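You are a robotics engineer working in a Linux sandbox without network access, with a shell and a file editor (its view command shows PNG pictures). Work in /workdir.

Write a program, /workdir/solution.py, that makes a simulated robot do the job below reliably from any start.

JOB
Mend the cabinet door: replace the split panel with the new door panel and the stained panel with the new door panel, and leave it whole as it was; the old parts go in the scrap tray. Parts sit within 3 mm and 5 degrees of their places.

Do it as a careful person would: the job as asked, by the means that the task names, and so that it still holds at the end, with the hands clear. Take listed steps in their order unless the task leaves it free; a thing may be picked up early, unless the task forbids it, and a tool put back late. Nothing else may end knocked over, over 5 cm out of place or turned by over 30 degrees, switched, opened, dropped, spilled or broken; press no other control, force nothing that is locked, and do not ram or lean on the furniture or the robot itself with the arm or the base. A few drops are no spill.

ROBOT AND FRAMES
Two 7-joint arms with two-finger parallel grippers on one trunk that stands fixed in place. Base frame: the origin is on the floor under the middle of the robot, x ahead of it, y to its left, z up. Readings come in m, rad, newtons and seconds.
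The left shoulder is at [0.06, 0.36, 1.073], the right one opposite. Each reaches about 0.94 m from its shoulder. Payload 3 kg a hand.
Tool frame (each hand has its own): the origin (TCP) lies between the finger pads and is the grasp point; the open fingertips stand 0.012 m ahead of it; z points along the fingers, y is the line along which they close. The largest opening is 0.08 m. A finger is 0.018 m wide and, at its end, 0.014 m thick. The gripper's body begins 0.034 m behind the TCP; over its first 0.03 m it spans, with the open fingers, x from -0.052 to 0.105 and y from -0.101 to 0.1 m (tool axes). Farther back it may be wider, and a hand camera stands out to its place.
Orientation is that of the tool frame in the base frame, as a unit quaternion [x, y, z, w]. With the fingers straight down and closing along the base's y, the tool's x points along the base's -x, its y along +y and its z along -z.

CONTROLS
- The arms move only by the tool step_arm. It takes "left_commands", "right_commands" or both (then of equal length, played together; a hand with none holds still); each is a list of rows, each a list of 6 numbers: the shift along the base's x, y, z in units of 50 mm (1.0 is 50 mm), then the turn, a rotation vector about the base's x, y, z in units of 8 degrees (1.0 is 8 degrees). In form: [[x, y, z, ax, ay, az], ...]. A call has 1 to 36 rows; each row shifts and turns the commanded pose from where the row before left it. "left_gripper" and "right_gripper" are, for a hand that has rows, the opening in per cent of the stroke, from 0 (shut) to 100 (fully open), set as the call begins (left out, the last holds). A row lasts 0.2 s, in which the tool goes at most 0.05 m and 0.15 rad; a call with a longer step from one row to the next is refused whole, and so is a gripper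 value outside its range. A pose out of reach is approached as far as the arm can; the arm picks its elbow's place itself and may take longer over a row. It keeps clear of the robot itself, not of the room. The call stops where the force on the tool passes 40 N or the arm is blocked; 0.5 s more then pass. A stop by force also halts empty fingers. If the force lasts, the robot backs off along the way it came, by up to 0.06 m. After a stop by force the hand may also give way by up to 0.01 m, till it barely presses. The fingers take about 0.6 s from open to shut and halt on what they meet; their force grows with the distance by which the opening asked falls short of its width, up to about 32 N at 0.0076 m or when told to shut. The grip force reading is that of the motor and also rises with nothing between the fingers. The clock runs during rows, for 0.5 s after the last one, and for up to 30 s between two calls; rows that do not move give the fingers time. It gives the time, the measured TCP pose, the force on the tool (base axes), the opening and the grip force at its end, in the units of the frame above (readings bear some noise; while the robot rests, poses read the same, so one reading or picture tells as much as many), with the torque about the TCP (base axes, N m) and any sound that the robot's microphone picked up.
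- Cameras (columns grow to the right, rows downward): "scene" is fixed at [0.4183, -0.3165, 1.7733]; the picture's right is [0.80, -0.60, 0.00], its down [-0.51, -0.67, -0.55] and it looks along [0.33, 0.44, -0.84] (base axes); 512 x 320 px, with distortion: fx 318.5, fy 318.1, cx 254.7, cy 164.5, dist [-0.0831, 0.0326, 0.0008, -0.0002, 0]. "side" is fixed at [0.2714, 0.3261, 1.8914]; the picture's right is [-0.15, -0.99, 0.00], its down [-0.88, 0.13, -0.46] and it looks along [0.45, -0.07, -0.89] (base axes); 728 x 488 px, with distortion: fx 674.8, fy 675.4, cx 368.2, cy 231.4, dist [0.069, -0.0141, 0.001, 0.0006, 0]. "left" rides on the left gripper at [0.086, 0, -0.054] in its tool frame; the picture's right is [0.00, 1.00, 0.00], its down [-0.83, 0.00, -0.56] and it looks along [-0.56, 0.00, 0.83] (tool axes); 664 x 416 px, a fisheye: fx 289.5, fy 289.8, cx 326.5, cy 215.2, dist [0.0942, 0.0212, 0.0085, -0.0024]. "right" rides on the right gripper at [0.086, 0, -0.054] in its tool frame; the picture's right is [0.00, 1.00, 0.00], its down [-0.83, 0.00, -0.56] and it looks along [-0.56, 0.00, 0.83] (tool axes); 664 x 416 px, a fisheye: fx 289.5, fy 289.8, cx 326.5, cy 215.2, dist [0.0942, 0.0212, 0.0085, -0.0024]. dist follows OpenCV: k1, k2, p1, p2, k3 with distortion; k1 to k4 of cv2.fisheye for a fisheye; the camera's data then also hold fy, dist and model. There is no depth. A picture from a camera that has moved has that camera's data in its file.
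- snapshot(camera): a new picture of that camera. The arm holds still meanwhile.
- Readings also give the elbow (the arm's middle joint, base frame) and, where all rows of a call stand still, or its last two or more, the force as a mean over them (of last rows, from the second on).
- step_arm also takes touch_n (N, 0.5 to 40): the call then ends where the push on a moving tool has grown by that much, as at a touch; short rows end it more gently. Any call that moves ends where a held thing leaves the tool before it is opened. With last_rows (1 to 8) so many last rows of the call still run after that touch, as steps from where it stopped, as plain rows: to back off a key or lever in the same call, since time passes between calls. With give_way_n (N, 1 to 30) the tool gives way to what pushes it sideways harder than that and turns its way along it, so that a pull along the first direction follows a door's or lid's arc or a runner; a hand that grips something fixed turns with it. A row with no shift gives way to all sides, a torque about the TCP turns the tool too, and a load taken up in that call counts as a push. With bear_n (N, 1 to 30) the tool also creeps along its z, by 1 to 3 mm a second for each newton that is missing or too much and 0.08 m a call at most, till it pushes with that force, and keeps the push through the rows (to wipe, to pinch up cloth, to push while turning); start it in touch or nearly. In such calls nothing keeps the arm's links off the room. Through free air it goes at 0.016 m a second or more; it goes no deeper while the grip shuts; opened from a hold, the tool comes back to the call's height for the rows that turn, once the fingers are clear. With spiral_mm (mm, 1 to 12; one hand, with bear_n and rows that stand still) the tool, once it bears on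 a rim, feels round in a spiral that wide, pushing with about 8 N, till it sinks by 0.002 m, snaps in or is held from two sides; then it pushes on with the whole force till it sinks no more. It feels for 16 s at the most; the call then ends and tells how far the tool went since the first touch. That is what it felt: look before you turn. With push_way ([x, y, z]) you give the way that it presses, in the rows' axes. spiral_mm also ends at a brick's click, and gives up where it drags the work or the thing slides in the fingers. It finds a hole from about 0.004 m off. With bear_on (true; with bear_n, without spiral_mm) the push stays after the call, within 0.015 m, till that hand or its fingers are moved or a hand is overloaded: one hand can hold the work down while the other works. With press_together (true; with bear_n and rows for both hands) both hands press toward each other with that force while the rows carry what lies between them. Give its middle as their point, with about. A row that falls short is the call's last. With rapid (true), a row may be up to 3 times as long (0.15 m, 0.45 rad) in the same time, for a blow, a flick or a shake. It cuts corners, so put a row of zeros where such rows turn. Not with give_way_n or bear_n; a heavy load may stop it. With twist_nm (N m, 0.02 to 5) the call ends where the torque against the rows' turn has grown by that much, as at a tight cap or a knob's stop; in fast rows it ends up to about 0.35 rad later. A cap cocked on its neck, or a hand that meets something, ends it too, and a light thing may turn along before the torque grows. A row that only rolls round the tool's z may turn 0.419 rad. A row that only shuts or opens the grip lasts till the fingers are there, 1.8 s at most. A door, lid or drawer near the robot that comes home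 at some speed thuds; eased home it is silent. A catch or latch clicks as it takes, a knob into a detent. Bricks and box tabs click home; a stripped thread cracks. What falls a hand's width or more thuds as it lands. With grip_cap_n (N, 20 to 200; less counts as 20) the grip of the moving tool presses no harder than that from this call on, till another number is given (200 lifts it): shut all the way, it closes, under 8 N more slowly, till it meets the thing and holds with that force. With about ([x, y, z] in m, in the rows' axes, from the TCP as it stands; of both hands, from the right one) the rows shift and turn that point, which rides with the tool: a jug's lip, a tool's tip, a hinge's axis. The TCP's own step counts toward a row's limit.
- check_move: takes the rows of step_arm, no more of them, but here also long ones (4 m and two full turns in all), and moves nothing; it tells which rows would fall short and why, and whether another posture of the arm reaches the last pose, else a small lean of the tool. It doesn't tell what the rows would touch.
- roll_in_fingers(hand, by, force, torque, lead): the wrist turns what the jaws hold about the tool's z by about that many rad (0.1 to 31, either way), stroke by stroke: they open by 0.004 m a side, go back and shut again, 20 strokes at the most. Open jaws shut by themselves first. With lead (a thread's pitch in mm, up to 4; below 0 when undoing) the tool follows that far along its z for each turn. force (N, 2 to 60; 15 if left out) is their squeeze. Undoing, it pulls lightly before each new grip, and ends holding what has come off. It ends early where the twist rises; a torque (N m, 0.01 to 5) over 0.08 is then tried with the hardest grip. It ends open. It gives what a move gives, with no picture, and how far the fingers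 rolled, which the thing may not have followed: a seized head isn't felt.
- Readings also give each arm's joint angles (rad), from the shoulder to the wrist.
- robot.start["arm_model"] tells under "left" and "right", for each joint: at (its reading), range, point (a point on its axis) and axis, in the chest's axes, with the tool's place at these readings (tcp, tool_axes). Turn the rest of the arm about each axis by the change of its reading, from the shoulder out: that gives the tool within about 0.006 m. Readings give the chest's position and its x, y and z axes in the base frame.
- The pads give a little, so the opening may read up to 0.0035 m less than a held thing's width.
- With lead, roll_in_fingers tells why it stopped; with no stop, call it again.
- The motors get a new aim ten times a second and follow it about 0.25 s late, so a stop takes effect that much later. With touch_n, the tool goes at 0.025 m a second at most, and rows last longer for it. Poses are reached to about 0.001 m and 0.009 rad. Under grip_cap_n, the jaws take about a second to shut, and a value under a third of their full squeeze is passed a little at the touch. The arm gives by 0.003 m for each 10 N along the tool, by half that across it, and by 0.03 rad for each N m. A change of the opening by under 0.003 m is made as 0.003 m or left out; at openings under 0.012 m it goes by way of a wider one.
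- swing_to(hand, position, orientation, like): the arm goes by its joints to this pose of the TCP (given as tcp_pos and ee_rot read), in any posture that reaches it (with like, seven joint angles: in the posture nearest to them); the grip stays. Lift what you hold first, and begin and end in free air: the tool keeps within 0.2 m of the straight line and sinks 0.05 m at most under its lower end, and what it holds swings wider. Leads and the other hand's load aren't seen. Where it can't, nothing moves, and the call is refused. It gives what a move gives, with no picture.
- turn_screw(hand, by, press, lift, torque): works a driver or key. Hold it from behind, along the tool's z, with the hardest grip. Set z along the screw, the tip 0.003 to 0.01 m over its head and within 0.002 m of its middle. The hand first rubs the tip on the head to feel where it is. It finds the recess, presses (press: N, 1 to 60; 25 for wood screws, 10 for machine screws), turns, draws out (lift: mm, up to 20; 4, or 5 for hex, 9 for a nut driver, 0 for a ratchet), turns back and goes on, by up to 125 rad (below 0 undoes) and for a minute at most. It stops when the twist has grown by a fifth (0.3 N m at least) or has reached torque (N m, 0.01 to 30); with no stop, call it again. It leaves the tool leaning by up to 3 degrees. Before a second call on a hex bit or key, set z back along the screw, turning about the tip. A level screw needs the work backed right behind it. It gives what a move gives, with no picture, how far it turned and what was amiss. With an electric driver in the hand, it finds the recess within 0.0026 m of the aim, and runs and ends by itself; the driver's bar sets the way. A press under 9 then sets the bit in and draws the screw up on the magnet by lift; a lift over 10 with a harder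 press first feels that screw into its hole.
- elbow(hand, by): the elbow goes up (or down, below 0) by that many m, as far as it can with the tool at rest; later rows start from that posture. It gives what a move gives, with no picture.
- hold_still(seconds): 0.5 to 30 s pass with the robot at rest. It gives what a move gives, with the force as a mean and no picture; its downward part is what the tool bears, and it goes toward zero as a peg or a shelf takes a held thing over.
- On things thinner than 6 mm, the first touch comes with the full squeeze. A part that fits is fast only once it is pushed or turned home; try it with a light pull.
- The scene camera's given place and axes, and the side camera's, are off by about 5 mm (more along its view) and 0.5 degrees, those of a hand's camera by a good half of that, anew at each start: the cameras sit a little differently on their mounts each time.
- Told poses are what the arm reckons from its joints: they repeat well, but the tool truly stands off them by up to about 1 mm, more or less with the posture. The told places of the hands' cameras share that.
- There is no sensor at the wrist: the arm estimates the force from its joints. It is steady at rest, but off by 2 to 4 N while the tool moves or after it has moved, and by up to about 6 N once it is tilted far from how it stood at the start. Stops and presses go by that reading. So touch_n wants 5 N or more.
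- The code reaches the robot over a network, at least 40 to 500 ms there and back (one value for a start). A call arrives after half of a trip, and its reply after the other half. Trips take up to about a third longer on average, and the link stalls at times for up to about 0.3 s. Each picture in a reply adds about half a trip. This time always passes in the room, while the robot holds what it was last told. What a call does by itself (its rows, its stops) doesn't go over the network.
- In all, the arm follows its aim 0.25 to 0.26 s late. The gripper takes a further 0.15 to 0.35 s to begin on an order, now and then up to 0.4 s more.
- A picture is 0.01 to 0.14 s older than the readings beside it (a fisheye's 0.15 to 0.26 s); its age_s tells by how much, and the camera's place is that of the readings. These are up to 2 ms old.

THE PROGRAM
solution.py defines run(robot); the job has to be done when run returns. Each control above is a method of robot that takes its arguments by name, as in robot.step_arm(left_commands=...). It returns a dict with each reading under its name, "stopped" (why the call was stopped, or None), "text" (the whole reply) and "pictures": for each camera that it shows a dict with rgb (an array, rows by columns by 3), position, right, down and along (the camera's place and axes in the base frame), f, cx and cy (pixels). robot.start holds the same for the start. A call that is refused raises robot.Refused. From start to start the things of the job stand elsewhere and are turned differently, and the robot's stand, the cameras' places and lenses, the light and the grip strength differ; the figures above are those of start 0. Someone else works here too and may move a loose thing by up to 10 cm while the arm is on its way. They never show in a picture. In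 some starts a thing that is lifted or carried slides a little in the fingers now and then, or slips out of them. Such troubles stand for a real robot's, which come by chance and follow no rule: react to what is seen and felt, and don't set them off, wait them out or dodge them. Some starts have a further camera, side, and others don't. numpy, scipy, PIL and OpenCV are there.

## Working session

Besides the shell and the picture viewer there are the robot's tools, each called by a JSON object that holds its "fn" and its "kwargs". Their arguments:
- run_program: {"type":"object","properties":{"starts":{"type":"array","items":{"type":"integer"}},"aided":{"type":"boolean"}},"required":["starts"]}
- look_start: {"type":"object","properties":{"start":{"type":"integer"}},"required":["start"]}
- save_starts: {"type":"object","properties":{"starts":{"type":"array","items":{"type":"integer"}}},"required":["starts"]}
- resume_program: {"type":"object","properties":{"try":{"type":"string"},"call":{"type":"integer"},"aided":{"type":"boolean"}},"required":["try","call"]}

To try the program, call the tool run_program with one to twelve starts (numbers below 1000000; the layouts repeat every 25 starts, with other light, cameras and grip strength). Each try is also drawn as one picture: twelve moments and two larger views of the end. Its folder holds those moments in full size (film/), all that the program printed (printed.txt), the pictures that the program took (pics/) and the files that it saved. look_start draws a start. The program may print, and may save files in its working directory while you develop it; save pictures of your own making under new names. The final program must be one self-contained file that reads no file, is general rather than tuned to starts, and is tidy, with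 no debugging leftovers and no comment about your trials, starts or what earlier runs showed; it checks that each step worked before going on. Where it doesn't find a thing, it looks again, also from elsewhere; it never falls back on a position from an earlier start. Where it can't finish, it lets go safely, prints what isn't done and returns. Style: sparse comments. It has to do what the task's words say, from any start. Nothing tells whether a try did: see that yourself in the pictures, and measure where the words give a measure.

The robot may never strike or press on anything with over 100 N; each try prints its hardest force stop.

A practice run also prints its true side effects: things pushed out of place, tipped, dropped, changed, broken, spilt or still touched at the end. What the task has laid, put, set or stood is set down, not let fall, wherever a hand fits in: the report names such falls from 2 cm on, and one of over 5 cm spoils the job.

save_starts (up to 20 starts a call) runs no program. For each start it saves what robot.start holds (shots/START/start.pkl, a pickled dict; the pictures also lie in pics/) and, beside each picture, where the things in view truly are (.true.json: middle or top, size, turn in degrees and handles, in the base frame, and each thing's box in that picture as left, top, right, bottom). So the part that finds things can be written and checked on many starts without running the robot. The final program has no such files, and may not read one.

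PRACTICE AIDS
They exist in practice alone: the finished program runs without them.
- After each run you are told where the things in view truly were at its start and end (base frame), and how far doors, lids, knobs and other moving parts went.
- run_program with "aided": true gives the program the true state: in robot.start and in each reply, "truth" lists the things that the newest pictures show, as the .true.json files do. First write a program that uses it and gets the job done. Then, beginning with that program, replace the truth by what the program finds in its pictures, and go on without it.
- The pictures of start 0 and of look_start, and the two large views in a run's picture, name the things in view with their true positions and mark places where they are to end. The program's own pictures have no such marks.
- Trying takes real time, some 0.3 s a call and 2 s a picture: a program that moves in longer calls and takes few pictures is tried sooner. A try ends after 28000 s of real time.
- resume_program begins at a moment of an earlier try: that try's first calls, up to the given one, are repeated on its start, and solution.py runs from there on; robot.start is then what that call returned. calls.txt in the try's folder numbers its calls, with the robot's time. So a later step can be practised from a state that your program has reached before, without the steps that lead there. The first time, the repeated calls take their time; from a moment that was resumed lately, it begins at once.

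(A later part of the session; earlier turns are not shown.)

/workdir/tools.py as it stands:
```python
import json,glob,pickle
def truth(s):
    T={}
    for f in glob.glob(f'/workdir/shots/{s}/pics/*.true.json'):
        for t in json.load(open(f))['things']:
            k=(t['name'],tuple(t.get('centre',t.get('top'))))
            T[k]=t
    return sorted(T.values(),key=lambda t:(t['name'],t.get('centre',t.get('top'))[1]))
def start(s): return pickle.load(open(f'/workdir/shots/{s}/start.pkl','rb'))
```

View /workdir/v/a.png

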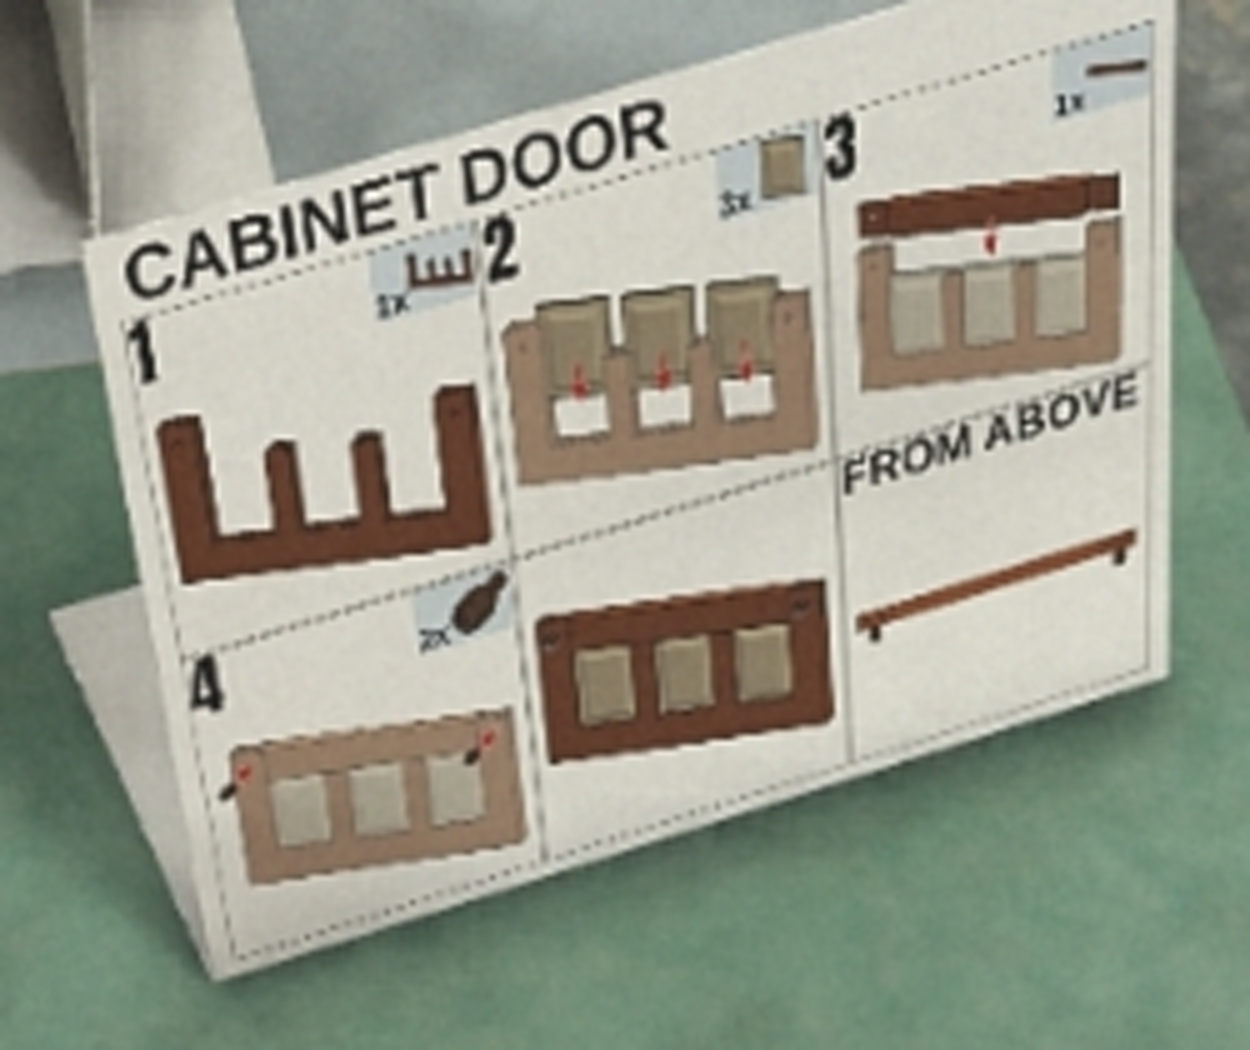

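View /workdir/v/b.png

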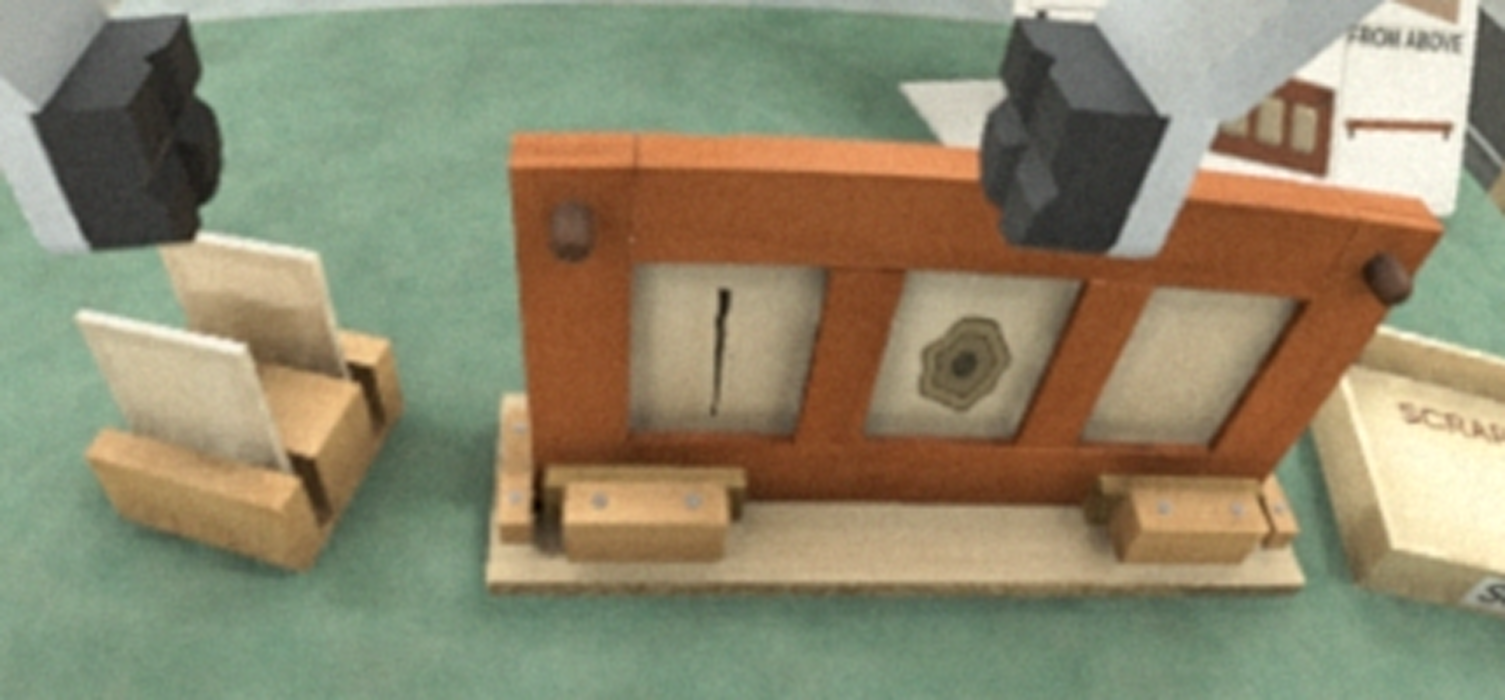

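View /workdir/v/c.png

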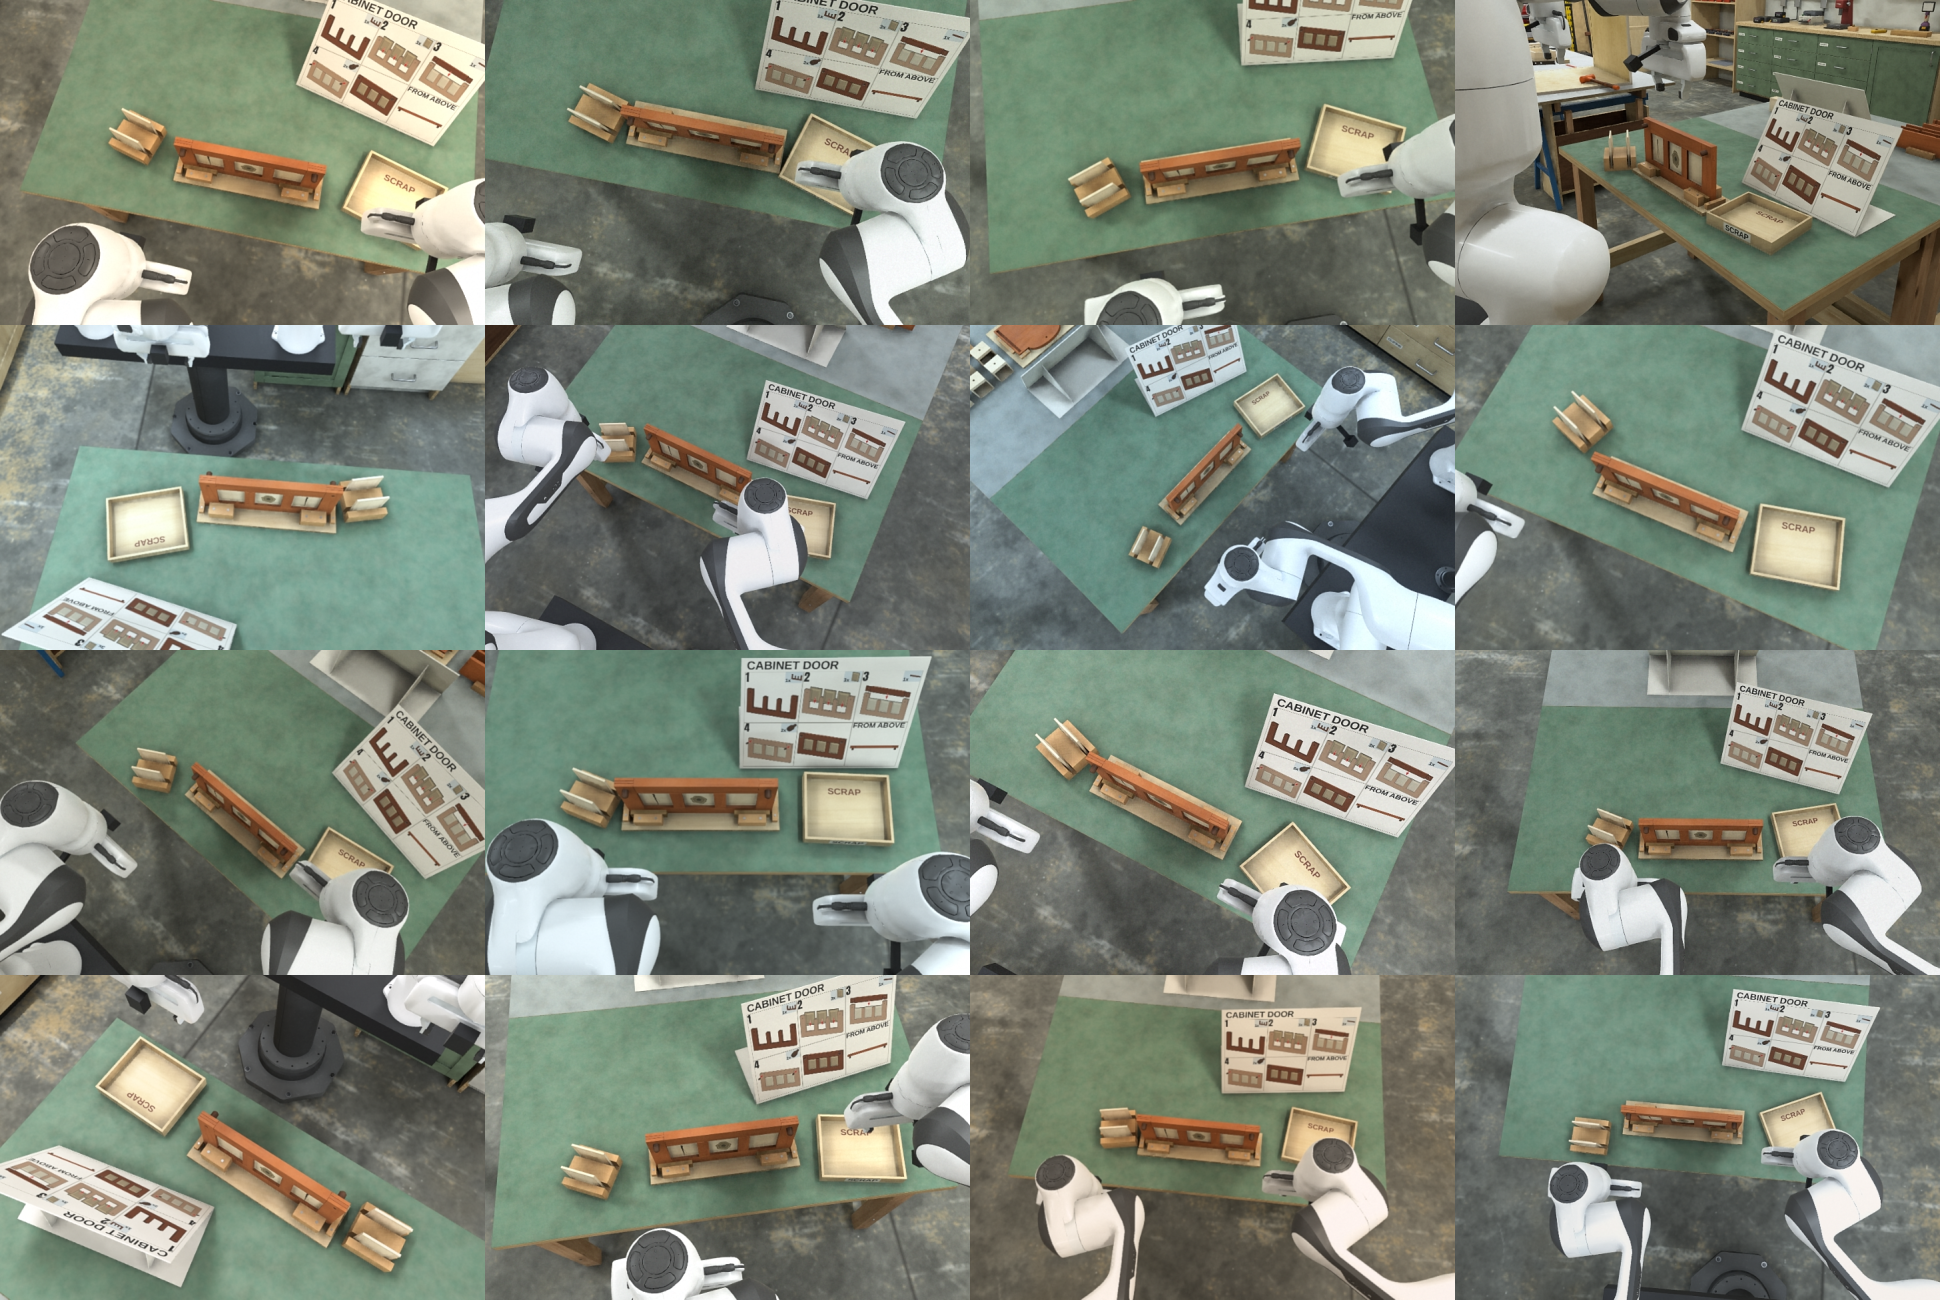

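```bash
cd /workdir; cat >> tools.py <<'E'
import numpy as np, cv2
def project(c,P):
    P=np.asarray(P,float); sh=P.shape[:-1]
    Q=(P.reshape(-1,3)-np.asarray(c['position']))@np.array([c['right'],c['down'],c['along']]).T
    k=c['dist']
    if c.get('model')=='fisheye':
        r=np.hypot(Q[:,0],Q[:,1])+1e-12; t=np.arctan2(r,Q[:,2]); t2=t*t
        s=t*(1+t2*(k[0]+t2*(k[1]+t2*(k[2]+t2*k[3]))))/r
        s=np.where(t>1.5,1e3,s)
        x,y=Q[:,0]*s,Q[:,1]*s
    else:
        z=np.maximum(Q[:,2],1e-6);a,b=Q[:,0]/z,Q[:,1]/z; r2=np.minimum(a*a+b*b,2.5)
        g=1+r2*(k[0]+r2*(k[1]+r2*k[4]))
        x=a*g+2*k[2]*a*b+k[3]*(r2+2*a*a); y=b*g+k[2]*(r2+2*b*b)+2*k[3]*a*b
    return np.stack([c['cx']+c['f']*x,c['cy']+c['fy']*y],-1).reshape(sh+(2,))
def ortho(c,o,u,v,nu,nv):
    G=np.asarray(o)+np.arange(nu)[None,:,None]*np.asarray(u)+np.arange(nv)[:,None,None]*np.asarray(v)
    m=project(c,G).astype(np.float32)
    return cv2.remap(c['rgb'],m[...,0],m[...,1],cv2.INTER_CUBIC)
def save(n,im): cv2.imwrite('/workdir/v/'+n+'.png',np.ascontiguousarray(im[...,::-1]))
def grid(ims,n):
    ims=list(ims)
    while len(ims)%n: ims.append(np.zeros_like(ims[0]))
    return np.vstack([np.hstack(ims[i:i+n]) for i in range(0,len(ims),n)])
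E
python3 -c "
from tools import *
out=[]
for s in [0,4,8,19,22,9]:
    d=start(s)
    im=ortho(d['pictures']['left'],[1.3,1.0,0.74],[0,-.002,0],[-.002,0,0],750,450).copy()
    for x in np.arange(.4,1.3,.1):
        r=int(round((1.3-x)/.002)); cv2.line(im,(0,r),(750,r),(255,255,0),1); cv2.putText(im,'%.1f'%x,(0,r),0,.4,(255,0,0))
    for y in np.arange(-.4,1,.1):
        r=int(round((1-y)/.002)); cv2.line(im,(r,0),(r,450),(255,255,0),1); cv2.putText(im,'%.1f'%y,(r,445),0,.4,(255,0,0))
    out.append(im)
save('a',grid(out,2))
for s in range(25):
    d=start(s); print(s,[(k,p['rgb'].shape[:2],round(p['f']),np.round(p['position'],2).tolist()) for k,p in d['pictures'].items() if k in('scene','side')],d['pictures']['left']['f'],d['pictures']['left']['rgb'].shape,d['pictures']['left'].get('model'))
"
```

```text
0 [('scene', (320, 512), 318, [0.42, -0.32, 1.77]), ('side', (488, 728), 675, [0.27, 0.33, 1.89])] 289.5 (416, 664, 3) fisheye
1 [('scene', (320, 512), 354, [0.52, 0.97, 1.53]), ('side', (488, 728), 638, [0.42, 0.24, 1.88])] 289.5 (416, 664, 3) fisheye
2 [('scene', (320, 512), 404, [0.33, 0.89, 1.55]), ('side', (488, 728), 675, [0.55, 0.19, 1.9])] 289.5 (416, 664, 3) fisheye
3 [('scene', (320, 512), 382, [0.32, 0.88, 1.55]), ('side', (488, 728), 665, [0.48, 0.34, 1.89])] 289.5 (416, 664, 3) fisheye
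4 [('scene', (320, 512), 404, [0.51, 0.19, 1.9]), ('side', (488, 728), 675, [-0.03, -0.84, 1.36])] 289.5 (416, 664, 3) fisheye
5 [('scene', (320, 512), 404, [0.44, 1.16, 1.79]), ('side', (488, 728), 578, [1.08, 0.26, 1.83])] 289.5 (416, 664, 3) fisheye
6 [('scene', (320, 512), 281, [0.51, -0.38, 1.67]), ('side', (488, 728), 675, [0.23, -0.07, 2.15])] 289.5 (416, 664, 3) fisheye
7 [('scene', (320, 512), 404, [0.33, 1.12, 1.89]), ('side', (488, 728), 596, [0.39, 0.59, 2.2])] 289.5 (416, 664, 3) fisheye
8 [('scene', (320, 512), 304, [0.48, -0.56, 1.56]), ('side', (488, 728), 675, [0.48, 0.05, 1.91])] 289.5 (416, 664, 3) fisheye
9 [('scene', (320, 512), 404, [0.4, 1.12, 1.86]), ('side', (488, 728), 564, [0.5, 0.05, 1.89])] 289.5 (416, 664, 3) fisheye
10 [('scene', (320, 512), 404, [0.18, 1.18, 1.61]), ('side', (488, 728), 675, [0.33, 0.16, 1.85])] 289.5 (416, 664, 3) fisheye
11 [('scene', (320, 512), 404, [0.02, 0.7, 1.47]), ('side', (488, 728), 675, [0.55, 0.06, 1.92])] 289.5 (416, 664, 3) fisheye
12 [('scene', (320, 512), 307, [0.44, 0.72, 1.69]), ('side', (488, 728), 675, [0.23, 0.29, 2.14])] 289.5 (416, 664, 3) fisheye
13 [('scene', (320, 512), 404, [0.35, 0.28, 1.83]), ('side', (488, 728), 673, [0.95, 0.39, 1.83])] 289.5 (416, 664, 3) fisheye
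14 [('scene', (320, 512), 404, [0.08, 0.88, 1.48]), ('side', (488, 728), 675, [0.29, 0.32, 1.89])] 289.5 (416, 664, 3) fisheye
15 [('scene', (320, 512), 390, [0.3, 0.66, 1.66]), ('side', (488, 728), 675, [0.21, 0.18, 2.14])] 289.5 (416, 664, 3) fisheye
16 [('scene', (320, 512), 404, [0.28, 1.2, 1.68]), ('side', (488, 728), 675, [0.48, 0.22, 2.24])] 289.5 (416, 664, 3) fisheye
17 [('scene', (320, 512), 404, [0.44, 0.04, 1.85]), ('side', (488, 728), 675, [1.1, 0.22, 2.18])] 289.5 (416, 664, 3) fisheye
18 [('scene', (320, 512), 404, [0.27, 0.85, 1.47]), ('side', (488, 728), 675, [0.51, 0.16, 1.87])] 289.5 (416, 664, 3) fisheye
19 [('scene', (320, 512), 367, [0.37, 0.97, 1.53]), ('side', (488, 728), 605, [0.48, 0.28, 1.89])] 289.5 (416, 664, 3) fisheye
20 [('scene', (320, 512), 404, [0.29, 0.94, 1.45]), ('side', (488, 728), 652, [0.55, 0.22, 1.88])] 289.5 (416, 664, 3) fisheye
21 [('scene', (320, 512), 362, [0.3, 0.86, 1.61]), ('side', (488, 728), 675, [0.34, 0.17, 1.89])] 289.5 (416, 664, 3) fisheye
22 [('scene', (320, 512), 300, [1.11, 0.68, 1.68]), ('side', (488, 728), 644, [0.42, 0.34, 1.87])] 289.5 (416, 664, 3) fisheye
23 [('scene', (320, 512), 404, [0.94, 0.18, 1.87]), ('side', (488, 728), 675, [0.01, 0.69, 1.33])] 289.5 (416, 664, 3) fisheye
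24 [('scene', (320, 512), 404, [0.36, 0.78, 1.57]), ('side', (488, 728), 510, [0.73, 0.23, 1.87])] 289.5 (416, 664, 3) fisheye
```

View /workdir/v/a.png

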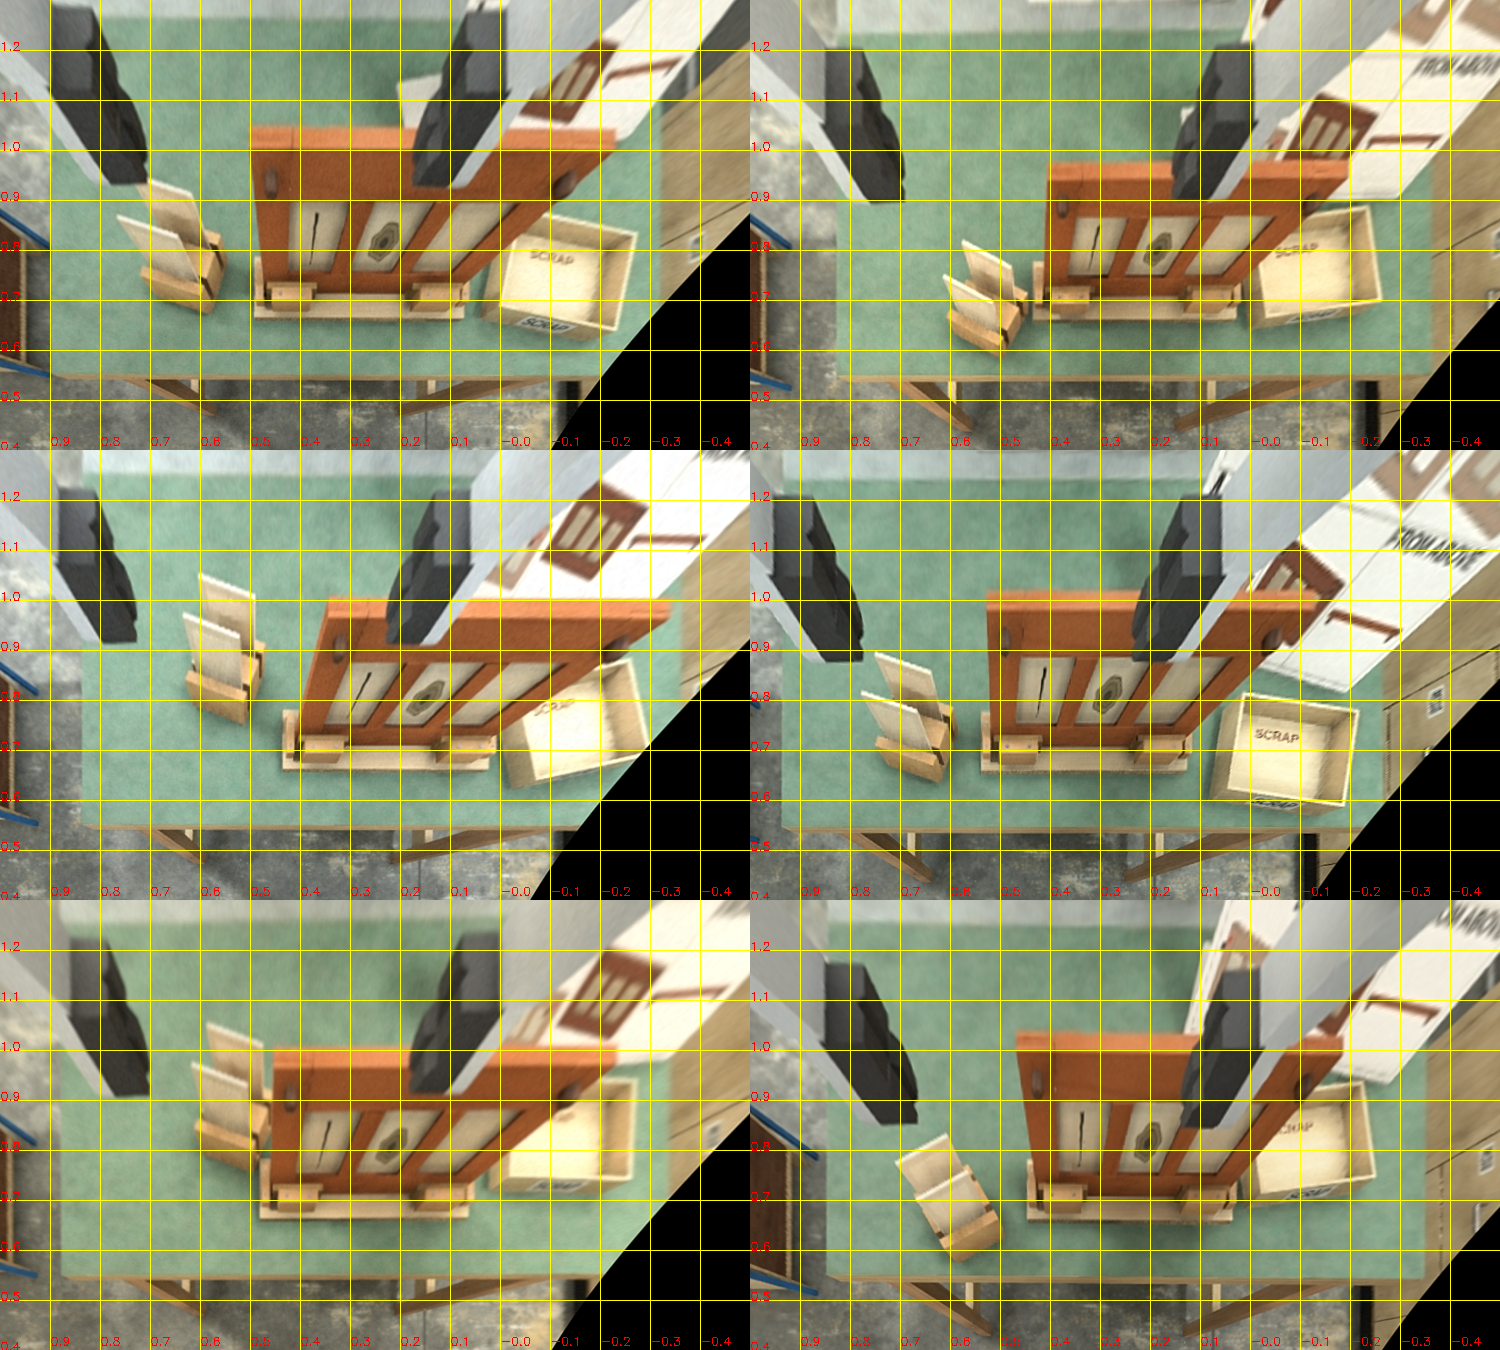

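```bash
cd /workdir
cat > ex_lib.py <<'E'
import numpy as np, pickle
from scipy.spatial.transform import Rotation as Rot
DOWN=np.diag([-1.,1,-1])
def rz(d): return Rot.from_euler('z',d,degrees=True).as_matrix()
def ry(d): return Rot.from_euler('y',d,degrees=True).as_matrix()
def rx(d): return Rot.from_euler('x',d,degrees=True).as_matrix()
class Arm:
    def __init__(s,robot,hand='left'):
        s.r=robot; s.h=hand; s.take(robot.start); s.n=0; s.shots=[]
    def take(s,o):
        s.o=o; h=s.h
        s.p=np.array(o[h+'_tcp_pos']); s.R=Rot.from_quat(o[h+'_ee_rot']).as_matrix()
    def show(s,tag):
        o=s.o;h=s.h
        print(tag,'t',o['clock'],'p',o[h+'_tcp_pos'],'r',np.round(Rot.from_matrix(s.R@DOWN.T).as_rotvec(degrees=True),2),'F',o[h+'_contact_force'],'T',o[h+'_ft_torque'],'gap',o[h+'_finger_gap'],o[h+'_grasp_force'],o['stopped'],'|',[l for l in o['text'].split('\n') if not l.startswith(('left_','right_','chest','clock'))])
    def go(s,p=None,R=None,step=0.04,grip=None,tag='',hold=0,**kw):
        p=s.p if p is None else np.array(p,float); R=s.R if R is None else R
        d=p-s.p; w=Rot.from_matrix(R@s.R.T).as_rotvec()
        n=int(max(1,np.ceil(np.linalg.norm(d)/step),np.ceil(np.linalg.norm(w)/0.12)))
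        rows=[list(d/n/0.05)+list(np.degrees(w)/n/8)]*n+[[0]*6]*hold
        a={s.h+'_commands':[[float(x) for x in r] for r in rows]}
        if grip is not None: a[s.h+'_gripper']=grip
        s.take(s.r.step_arm(**a,**kw)); s.show(tag+' ->'+str(np.round(p,4)))
    def snap(s,tag,cam=None):
        cam=cam or s.h
        o=s.r.snapshot(camera=cam); c=dict(o['pictures'][cam]); c['tcp']=s.p.copy(); c['R']=s.R.copy(); c['tag']=tag; c['truth']=o.get('truth')
        s.shots.append(c); pickle.dump(s.shots,open('shots_%s.pkl'%s.h,'wb'))
        return o
E
cat ex_lib.py > solution.py; cat >> solution.py <<'E'
def run(robot):
    L=Arm(robot); yc=0.29
    L.go([0.60,yc+0.159,1.0],DOWN,tag='a'); print(L.o['text'], list(L.o['pictures']))
    L.snap('a'); 
    L.go([0.64,yc+0.159,0.93],DOWN,tag='b'); L.snap('b')
    L.go([0.64,yc+0.159,0.93],DOWN,tag='b2')
    L.go([0.689,yc+0.159,0.96],DOWN,tag='c',grip=45); L.snap('c')
    L.go([0.689,yc+0.159,0.914],DOWN,tag='d',step=.015); L.snap('d')
    L.go(grip=0,tag='close',hold=3); L.snap('e')
    for i in range(6):
        L.go(L.p+[-0.005,0,0],step=0.0025,tag='pull',hold=0)
    L.snap('f')
    L.go(L.p+[-0.02,0,0],step=0.01,tag='back'); L.snap('g'); L.snap('g','side')
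    L.go([0.61,0.52,0.80],DOWN,tag='over'); L.snap('h')
    L.go([0.61,0.52,0.745],DOWN,tag='down',touch_n=6); L.snap('i')
    L.go(grip=45,tag='open',hold=3); L.snap('j')
    L.go(L.p+[0,0,0.04],tag='up'); L.snap('k')
    L.go([0.64,0.52,0.96],tag='up')
    L.go([0.689,yc-0.159,0.96],DOWN,tag='c',grip=45); L.snap('c2')
    L.go([0.689,yc-0.159,0.914],DOWN,tag='d',step=.015); L.snap('d2')
    L.go(grip=0,tag='close',hold=3); L.snap('e2')
    for i in range(6):
        L.go(L.p+[-0.005,0,0],step=0.0025,tag='pull',hold=0)
    L.snap('f2')
    L.go([0.61,0.06,0.9],DOWN,tag='over')
    L.go([0.61,0.06,0.77],DOWN,tag='over')
    L.go([0.61,0.06,0.745],DOWN,tag='down',touch_n=6); L.snap('i2')
    L.go(grip=45,tag='open',hold=3); L.snap('j2')
    L.go([0.61,0.06,0.98],DOWN,tag='up')
    for a in (90,-90):
        print(robot.check_move(left_commands=[list((np.array([0.71,yc,0.98])-L.p)/.05)+[0,0,a/8]])['text'])
    L.go([0.71,yc,0.98],rz(-90)@DOWN,tag='rail',grip=50); L.snap('l'); print(L.o['text'])
    L.go([0.71,yc,0.912],tag='rail',step=.02); L.snap('m')
    L.go(grip=0,tag='close',hold=3); L.snap('n')
    for i in range(6):
        L.go(L.p+[0,0,0.009],step=0.003,tag='lift')
    L.snap('o'); L.snap('o','side')
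    L.go(L.p+[0,0,0.03],tag='lift')
    L.go([0.585,yc,L.p[2]],tag='back'); L.snap('p')
    L.go([0.585,yc,0.79],tag='down',step=.02); L.snap('q'); L.snap('q','side')
    L.go([0.585,yc,0.75],tag='down',touch_n=6); L.snap('r')
    L.go(grip=50,tag='open',hold=3); L.snap('s')
    L.go([0.585,yc,1.0],tag='up')
    L.go([0.71,yc+0.05,0.96],tag='top',grip=100); L.snap('t')
    L.go([0.71,yc-0.12,0.96],tag='top'); L.snap('u')
    L.go([0.76,yc+0.14,0.96],DOWN,tag='top'); L.snap('v')
    L.go([0.76,yc+0.05,0.96],DOWN,tag='top'); L.snap('w')
    L.go([0.70,yc+0.05,0.96],DOWN,tag='top'); L.snap('x')
E
```

```text
(no output)
```

{"fn": "run_program", "kwargs": {"starts": [0], "aided": true}}

```text
start 0: the program ran to its end; ended at 102 s after 87 calls; force stops 1, the hardest at 40 N; side effects: none; picture: runs/003_start0/film.png
truly, at the start (base frame, m): door rail middle [0.71, 0.29, 0.911], turned -90.0 degrees; door panel middle [0.708, 0.621, 0.802], turned -108.0 degrees; door panel middle [0.765, 0.603, 0.802], turned -108.0 degrees; door panel middle [0.71, 0.189, 0.841], turned -90.0 degrees; walnut peg middle [0.7, 0.449, 0.911], turned -90.0 degrees; walnut peg middle [0.7, 0.131, 0.911], turned -90.0 degrees; split panel middle [0.71, 0.391, 0.841], turned -90.0 degrees; stained panel middle [0.71, 0.29, 0.841], turned -90.0 degrees; scrap tray inside top [0.727, -0.075, 0.746], turned -102.0 degrees; panelled door frame middle [0.71, 0.29, 0.842], turned -90.0 degrees; panel stand middle [0.737, 0.612, 0.764], turned -108.0 degrees
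truly, at the end (base frame, m): door rail middle [0.585, 0.289, 0.761], turned -90.0 degrees; door panel middle [0.708, 0.621, 0.802], turned -108.0 degrees; door panel middle [0.765, 0.603, 0.802], turned -108.0 degrees; door panel middle [0.71, 0.189, 0.841], turned -90.0 degrees; walnut peg middle [0.62, 0.517, 0.747], turned -90.0 degrees; walnut peg middle [0.621, 0.063, 0.747], turned -90.0 degrees; split panel middle [0.71, 0.391, 0.841], turned -90.0 degrees; stained panel middle [0.71, 0.29, 0.841], turned -90.0 degrees; scrap tray inside top [0.727, -0.075, 0.746], turned -102.0 degrees; panelled door frame middle [0.71, 0.29, 0.842], turned -90.0 degrees; panel stand middle [0.737, 0.612, 0.764], turned -108.0 degrees
0.11, -0.25, 0.19] gap 0.021 31.8 None | ["left joints allow a turn about the tool's z of: [2.967, -4.189]", 'stops so far: 1, the hardest at 40 N']
down ->[0.585 0.29  0.75 ] t 85.8 p [0.5855, 0.2897, 0.7622] r [ -0.13  -0.13 -90.16] F [-2.2, 1.3, -0.4] T [-0.14, -0.23, 0.07] gap 0.021 32.3 stopped in row 1 (left hand): the force on the tool changed by as much as was asked; the commanded pose now lies on the row's line, as far along as the tool got | ["left joints allow a turn about the tool's z of: [2.967, -4.189]", 'stops so far: 1, the hardest at 40 N', "stopped in row 1 (left hand): the force on the tool changed by as much as was asked; the commanded pose now lies on the row's line, as far along as the tool got"]
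open ->[0.5855 0.2897 0.7622] t 88.5 p [0.5856, 0.2898, 0.7622] r [ -0.13  -0.13 -90.16] F [-1.8, 1.4, 0.5] T [-0.1, -0.21, 0.04] gap 0.04 0.0 None | ["left joints allow a turn about the tool's z of: [2.967, -4.189]", 'stops so far: 1, the hardest at 40 N']
up ->[0.585 0.29  1.   ] t 90.9 p [0.5845, 0.2899, 0.9992] r [ -0.13  -0.13 -90.16] F [-0.3, -0.4, -2.0] T [0.13, -0.12, 0.07] gap 0.04 0.0 None | ["left joints allow a turn about the tool's z of: [2.094, -3.491]", 'stops so far: 1, the hardest at 40 N']
top ->[0.71 0.34 0.96] t 92.4 p [0.71, 0.3401, 0.9606] r [ -0.25   0.13 -90.16] F [-1.9, -0.3, -0.7] T [-0.02, -0.26, -0.05] gap 0.0801 0.0 None | ["left joints allow a turn about the tool's z of: [2.618, -4.189]", 'stops so far: 1, the hardest at 40 N']
top ->[0.71 0.17 0.96] t 94.6 p [0.7105, 0.1696, 0.9598] r [ -0.13   0.13 -90.16] F [-0.8, 1.0, -0.2] T [-0.1, -0.02, 0.01] gap 0.0801 0.1 None | ["left joints allow a turn about the tool's z of: [2.793, -3.491]", 'stops so far: 1, the hardest at 40 N']
top ->[0.76 0.43 0.96] t 98.5 p [0.7594, 0.43, 0.9606] r [ 0.   -0.23  0.34] F [-0.4, 0.0, -0.3] T [0.02, -0.07, -0.01] gap 0.0801 0.0 None | ["left joints allow a turn about the tool's z of: [3.84, -2.443]", 'stops so far: 1, the hardest at 40 N']
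top ->[0.76 0.34 0.96] t 100.3 p [0.7591, 0.3408, 0.9595] r [ 0.23 -0.11 -0.11] F [0.1, 1.3, 0.0] T [-0.06, 0.05, 0.12] gap 0.0801 0.0 None | ["left joints allow a turn about the tool's z of: [4.014, -2.269]", 'stops so far: 1, the hardest at 40 N']
top ->[0.7  0.34 0.96] t 101.8 p [0.7007, 0.3395, 0.9594] r [ 0.11 -0.11 -0.11] F [-0.9, 0.0, 0.2] T [0.04, -0.17, 0.02] gap 0.0801 0.2 None | ["left joints allow a turn about the tool's z of: [4.189, -2.618]", 'stops so far: 1, the hardest at 40 N']
```

```bash
cd /workdir; ls runs/003_start0 runs/003_start0/pics | head -30; sed -e 's/| \[.*//' runs/003_start0/printed.txt | grep -v '^left_\|^right_\|^chest' | cut -c1-210 | head -64
```

```text
runs/003_start0:
calls.txt
film
film.png
pics
printed.txt
shots_left.pkl
solution.py

runs/003_start0/pics:
000_left.json
000_left.png
000_right.json
000_right.png
000_scene.json
000_scene.png
000_side.json
000_side.png
002_left.json
002_left.png
004_left.json
004_left.png
008_left.json
008_left.png
010_left.json
010_left.png
012_left.json
012_left.png
021_left.json
021_left.png
a ->[0.6   0.449 1.   ] t 1.5 p [0.6001, 0.4488, 1.0005] r [0.   0.11 0.  ] F [-0.6, -1.2, 0.1] T [0.15, -0.08, 0.01] gap 0.0801 0.0 None 
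clock: 1.5
left joints allow a turn about the tool's z of: [3.491, -2.269]
b ->[0.64  0.449 0.93 ] t 3.2 p [0.6406, 0.4491, 0.9291] r [0. 0. 0.] F [-1.4, 0.3, 0.3] T [-0.08, -0.17, 0.0] gap 0.0801 0.1 None 
b2 ->[0.64  0.449 0.93 ] t 4.5 p [0.64, 0.449, 0.9298] r [ 0.   -0.11  0.  ] F [-1.0, -0.4, -1.0] T [-0.01, -0.18, -0.07] gap 0.0801 0.1 None 
c ->[0.689 0.449 0.96 ] t 6.2 p [0.6881, 0.4489, 0.9608] r [0. 0. 0.] F [-1.4, -0.1, -1.5] T [0.02, -0.12, 0.06] gap 0.0364 0.0 None 
d ->[0.689 0.449 0.914] t 8.1 p [0.6893, 0.4492, 0.9137] r [0. 0. 0.] F [0.0, 0.6, -1.0] T [-0.07, -0.1, -0.01] gap 0.0364 0.0 None 
close ->[0.6893 0.4492 0.9137] t 10.7 p [0.6892, 0.4495, 0.9134] r [0. 0. 0.] F [-0.3, 0.7, -0.8] T [-0.08, -0.15, -0.01] gap 0.014 32.1 None 
pull ->[0.6842 0.4495 0.9134] t 12.4 p [0.6865, 0.4493, 0.9135] r [ 0.   -0.11  0.11] F [8.8, 2.3, -1.2] T [-0.06, -0.02, 0.03] gap 0.014 31.9 None 
pull ->[0.6815 0.4493 0.9135] t 13.8 p [0.6797, 0.449, 0.9136] r [0.   0.   0.11] F [2.7, 1.0, -0.9] T [0.07, 0.02, 0.1] gap 0.014 32.2 None 
pull ->[0.6747 0.449  0.9136] t 15.1 p [0.6732, 0.4489, 0.9135] r [0.   0.11 0.  ] F [0.4, -0.3, -1.0] T [0.15, 0.03, 0.06] gap 0.014 32.1 None 
pull ->[0.6682 0.4489 0.9135] t 16.5 p [0.6686, 0.4489, 0.9139] r [0. 0. 0.] F [1.6, 1.0, -1.3] T [0.02, 0.2, 0.1] gap 0.014 31.5 None 
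pull ->[0.6636 0.4489 0.9139] t 17.8 p [0.6641, 0.4492, 0.9134] r [0. 0. 0.] F [2.3, 0.7, -1.9] T [-0.03, 0.21, 0.08] gap 0.014 32.1 None 
pull ->[0.6591 0.4492 0.9134] t 19.2 p [0.6582, 0.4491, 0.9134] r [0. 0. 0.] F [3.0, -0.3, -0.3] T [0.18, 0.26, 0.07] gap 0.014 31.7 None 
back ->[0.6382 0.4491 0.9134] t 20.9 p [0.639, 0.4491, 0.9137] r [0. 0. 0.] F [0.2, -0.1, -0.2] T [0.18, -0.08, 0.11] gap 0.014 31.6 None 
over ->[0.61 0.52 0.8 ] t 23.3 p [0.6099, 0.5196, 0.8008] r [ 0.   -0.11  0.  ] F [-1.4, -0.6, 0.9] T [0.05, -0.23, 0.11] gap 0.014 32.4 None 
down ->[0.61  0.52  0.745] t 26.6 p [0.6091, 0.5198, 0.7529] r [0.   0.11 0.  ] F [0.3, 0.4, 1.3] T [0.02, 0.08, 0.07] gap 0.014 32.4 stopped in row 2 (left hand): the force on the tool passed its limit at 40 N
open ->[0.6091 0.5198 0.7529] t 28.9 p [0.6092, 0.5198, 0.7529] r [0. 0. 0.] F [0.6, 0.4, 0.7] T [0.02, 0.08, 0.06] gap 0.0361 0.1 None 
up ->[0.6092 0.5198 0.7929] t 30.4 p [0.609, 0.5196, 0.7924] r [0.   0.11 0.  ] F [0.0, 0.0, -0.6] T [0.08, 0.04, 0.03] gap 0.0361 0.1 None 
up ->[0.64 0.52 0.96] t 32.6 p [0.6405, 0.5202, 0.9604] r [0.   0.11 0.  ] F [-0.8, 0.8, -1.4] T [0.01, -0.08, 0.02] gap 0.0361 0.0 None 
c ->[0.689 0.131 0.96 ] t 35.3 p [0.6883, 0.1316, 0.9605] r [0.11 0.11 0.11] F [0.9, 0.4, -1.8] T [0.0, 0.05, -0.1] gap 0.0361 0.0 None 
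d ->[0.689 0.131 0.914] t 37.2 p [0.6886, 0.1305, 0.914] r [-0.11  0.    0.  ] F [0.3, 0.3, -0.2] T [0.04, -0.06, 0.09] gap 0.0361 0.0 None 
close ->[0.6886 0.1305 0.914 ] t 39.6 p [0.6886, 0.1307, 0.9138] r [-0.11  0.11  0.  ] F [0.3, 0.6, -0.4] T [0.03, -0.08, 0.11] gap 0.014 32.5 None 
pull ->[0.6836 0.1307 0.9138] t 41.4 p [0.6862, 0.1307, 0.9138] r [-0.11 -0.11  0.  ] F [5.6, 0.2, -1.4] T [0.14, -0.06, 0.02] gap 0.014 31.7 None 
pull ->[0.6812 0.1307 0.9138] t 42.7 p [0.6818, 0.1309, 0.9139] r [-0.11 -0.23  0.  ] F [11.4, -1.6, -1.4] T [0.18, 0.08, -0.03] gap 0.014 31.7 None 
pull ->[0.6768 0.1309 0.9139] t 44.1 p [0.6748, 0.1307, 0.9137] r [-0.11 -0.23  0.  ] F [4.4, 0.3, -1.5] T [0.09, 0.11, 0.07] gap 0.014 31.7 None 
pull ->[0.6698 0.1307 0.9137] t 45.4 p [0.6689, 0.1311, 0.9138] r [-0.11 -0.11  0.  ] F [1.0, 1.5, -0.4] T [-0.04, -0.05, 0.04] gap 0.014 31.9 None 
pull ->[0.6639 0.1311 0.9138] t 46.8 p [0.6635, 0.1305, 0.9135] r [-0.11 -0.11  0.  ] F [0.8, 2.1, -1.1] T [-0.04, 0.03, 0.03] gap 0.014 31.3 None 
pull ->[0.6585 0.1305 0.9135] t 48.1 p [0.6587, 0.1304, 0.9142] r [-0.11 -0.23  0.  ] F [0.2, -0.2, -1.0] T [0.15, 0.03, 0.06] gap 0.014 32.2 None 
over ->[0.61 0.06 0.9 ] t 49.9 p [0.61, 0.0599, 0.8996] r [ 0.   -0.23  0.  ] F [0.9, 1.0, -0.2] T [-0.03, 0.13, 0.07] gap 0.014 32.3 None 
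over ->[0.61 0.06 0.77] t 51.4 p [0.6099, 0.0598, 0.7709] r [-0.11  0.11  0.  ] F [-0.6, 0.2, -0.7] T [0.04, -0.02, 0.06] gap 0.014 32.4 None 
down ->[0.61  0.06  0.745] t 53.2 p [0.61, 0.0602, 0.7526] r [0.   0.23 0.  ] F [0.0, 0.6, 1.4] T [0.07, 0.03, 0.07] gap 0.014 31.9 stopped in row 1 (left hand): the force on the tool changed by as much as was 
open ->[0.61   0.0602 0.7526] t 55.4 p [0.61, 0.0601, 0.7526] r [0.   0.23 0.  ] F [-0.1, 0.7, 1.3] T [0.04, 0.01, 0.06] gap 0.0361 0.1 None 
up ->[0.61 0.06 0.98] t 57.7 p [0.6101, 0.0607, 0.9808] r [0.   0.23 0.  ] F [-0.3, 0.1, -1.0] T [-0.05, -0.09, 0.05] gap 0.0361 0.1 None 
every row is in reach
every row is in reach
rail ->[0.71 0.29 0.98] t 61.8 p [0.709, 0.2893, 0.979] r [ -0.13  -0.13 -90.16] F [-0.4, -0.1, -0.3] T [0.01, -0.12, -0.02] gap 0.04 0.2 None 
clock: 61.8
left joints allow a turn about the tool's z of: [2.618, -3.665]
stops so far: 1, the hardest at 40 N
rail ->[0.71  0.29  0.912] t 63.7 p [0.7103, 0.2907, 0.9126] r [ -0.13  -0.13 -90.08] F [0.8, -0.9, -0.3] T [0.09, 0.0, 0.03] gap 0.04 0.0 None 
close ->[0.7103 0.2907 0.9126] t 66.1 p [0.7102, 0.2908, 0.9125] r [ -0.13  -0.13 -90.08] F [0.3, 0.0, 0.0] T [0.19, -0.05, 0.05] gap 0.021 31.5 None 
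lift ->[0.7102 0.2908 0.9215] t 68.0 p [0.7104, 0.2902, 0.9212] r [ -0.13  -0.13 -90.08] F [0.1, -0.4, -2.7] T [0.09, 0.01, -0.02] gap 0.021 32.3 None 
lift ->[0.7104 0.2902 0.9302] t 69.6 p [0.7101, 0.2903, 0.9301] r [ -0.13  -0.13 -90.08] F [-0.2, -0.1, -1.7] T [0.08, -0.09, -0.04] gap 0.021 32.2 None 
lift ->[0.7101 0.2903 0.9391] t 71.2 p [0.7107, 0.2908, 0.9396] r [ -0.13  -0.   -90.  ] F [-1.1, -0.1, -2.1] T [0.15, -0.13, 0.0] gap 0.021 32.0 None 
lift ->[0.7107 0.2908 0.9486] t 72.8 p [0.7102, 0.2904, 0.9488] r [ -0.13  -0.13 -90.08] F [-0.1, 0.4, -2.8] T [0.09, 0.08, 0.01] gap 0.021 31.8 None 
lift ->[0.7102 0.2904 0.9578] t 74.3 p [0.7105, 0.2901, 0.9575] r [ -0.13  -0.13 -90.08] F [-1.3, 1.2, -2.0] T [-0.04, -0.14, -0.06] gap 0.021 31.7 None 
lift ->[0.7105 0.2901 0.9665] t 75.8 p [0.7108, 0.2908, 0.9672] r [ -0.13  -0.13 -90.08] F [-1.5, 0.7, -2.5] T [0.02, -0.13, 0.03] gap 0.021 32.1 None 
lift ->[0.7108 0.2908 0.9972] t 77.6 p [0.7103, 0.2906, 0.997] r [ -0.13  -0.   -90.16] F [0.8, -0.1, -2.0] T [0.06, 0.08, 0.06] gap 0.021 32.3 None 
back ->[0.585 0.29  0.997] t 79.3 p [0.5848, 0.2896, 0.9967] r [ -0.13  -0.   -90.16] F [-0.2, 0.8, -1.2] T [-0.11, -0.15, 0.04] gap 0.021 31.8 None 
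down ->[0.585 0.29  0.79 ] t 82.7 p [0.5853, 0.2899, 0.7897] r [ -0.13  -0.13 -90.16] F [-1.8, -1.0, -0.7] T [0.11, -0.25, 0.19] gap 0.021 31.8 None 
down ->[0.585 0.29  0.75 ] t 85.8 p [0.5855, 0.2897, 0.7622] r [ -0.13  -0.13 -90.16] F [-2.2, 1.3, -0.4] T [-0.14, -0.23, 0.07] gap 0.021 32.3 stopped in row 1 (left hand): the force on the tool changed by as 
open ->[0.5855 0.2897 0.7622] t 88.5 p [0.5856, 0.2898, 0.7622] r [ -0.13  -0.13 -90.16] F [-1.8, 1.4, 0.5] T [-0.1, -0.21, 0.04] gap 0.04 0.0 None 
up ->[0.585 0.29  1.   ] t 90.9 p [0.5845, 0.2899, 0.9992] r [ -0.13  -0.13 -90.16] F [-0.3, -0.4, -2.0] T [0.13, -0.12, 0.07] gap 0.04 0.0 None 
top ->[0.71 0.34 0.96] t 92.4 p [0.71, 0.3401, 0.9606] r [ -0.25   0.13 -90.16] F [-1.9, -0.3, -0.7] T [-0.02, -0.26, -0.05] gap 0.0801 0.0 None 
top ->[0.71 0.17 0.96] t 94.6 p [0.7105, 0.1696, 0.9598] r [ -0.13   0.13 -90.16] F [-0.8, 1.0, -0.2] T [-0.1, -0.02, 0.01] gap 0.0801 0.1 None 
top ->[0.76 0.43 0.96] t 98.5 p [0.7594, 0.43, 0.9606] r [ 0.   -0.23  0.34] F [-0.4, 0.0, -0.3] T [0.02, -0.07, -0.01] gap 0.0801 0.0 None 
top ->[0.76 0.34 0.96] t 100.3 p [0.7591, 0.3408, 0.9595] r [ 0.23 -0.11 -0.11] F [0.1, 1.3, 0.0] T [-0.06, 0.05, 0.12] gap 0.0801 0.0 None 
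top ->[0.7  0.34 0.96] t 101.8 p [0.7007, 0.3395, 0.9594] r [ 0.11 -0.11 -0.11] F [-0.9, 0.0, 0.2] T [0.04, -0.17, 0.02] gap 0.0801 0.2 None 
```

```bash
cd /workdir; python3 -c "
from tools import *
S=pickle.load(open('runs/003_start0/shots_left.pkl','rb'))
def lab(c):
    im=cv2.resize(c['rgb'],(664,416))[::-1,::-1].copy(); cv2.putText(im,c['tag'],(5,20),0,.7,(255,255,0),2); return im
D={}
for c in S: D.setdefault(c['tag'],c)
save('a',grid([lab(D[t]) for t in ['a','b','c','d','e','f','g','i','k']],3))
save('b',grid([lab(D[t]) for t in ['l','n','o','p','r','t','u','v','w']],3))
"
```

```text
(no output)
```

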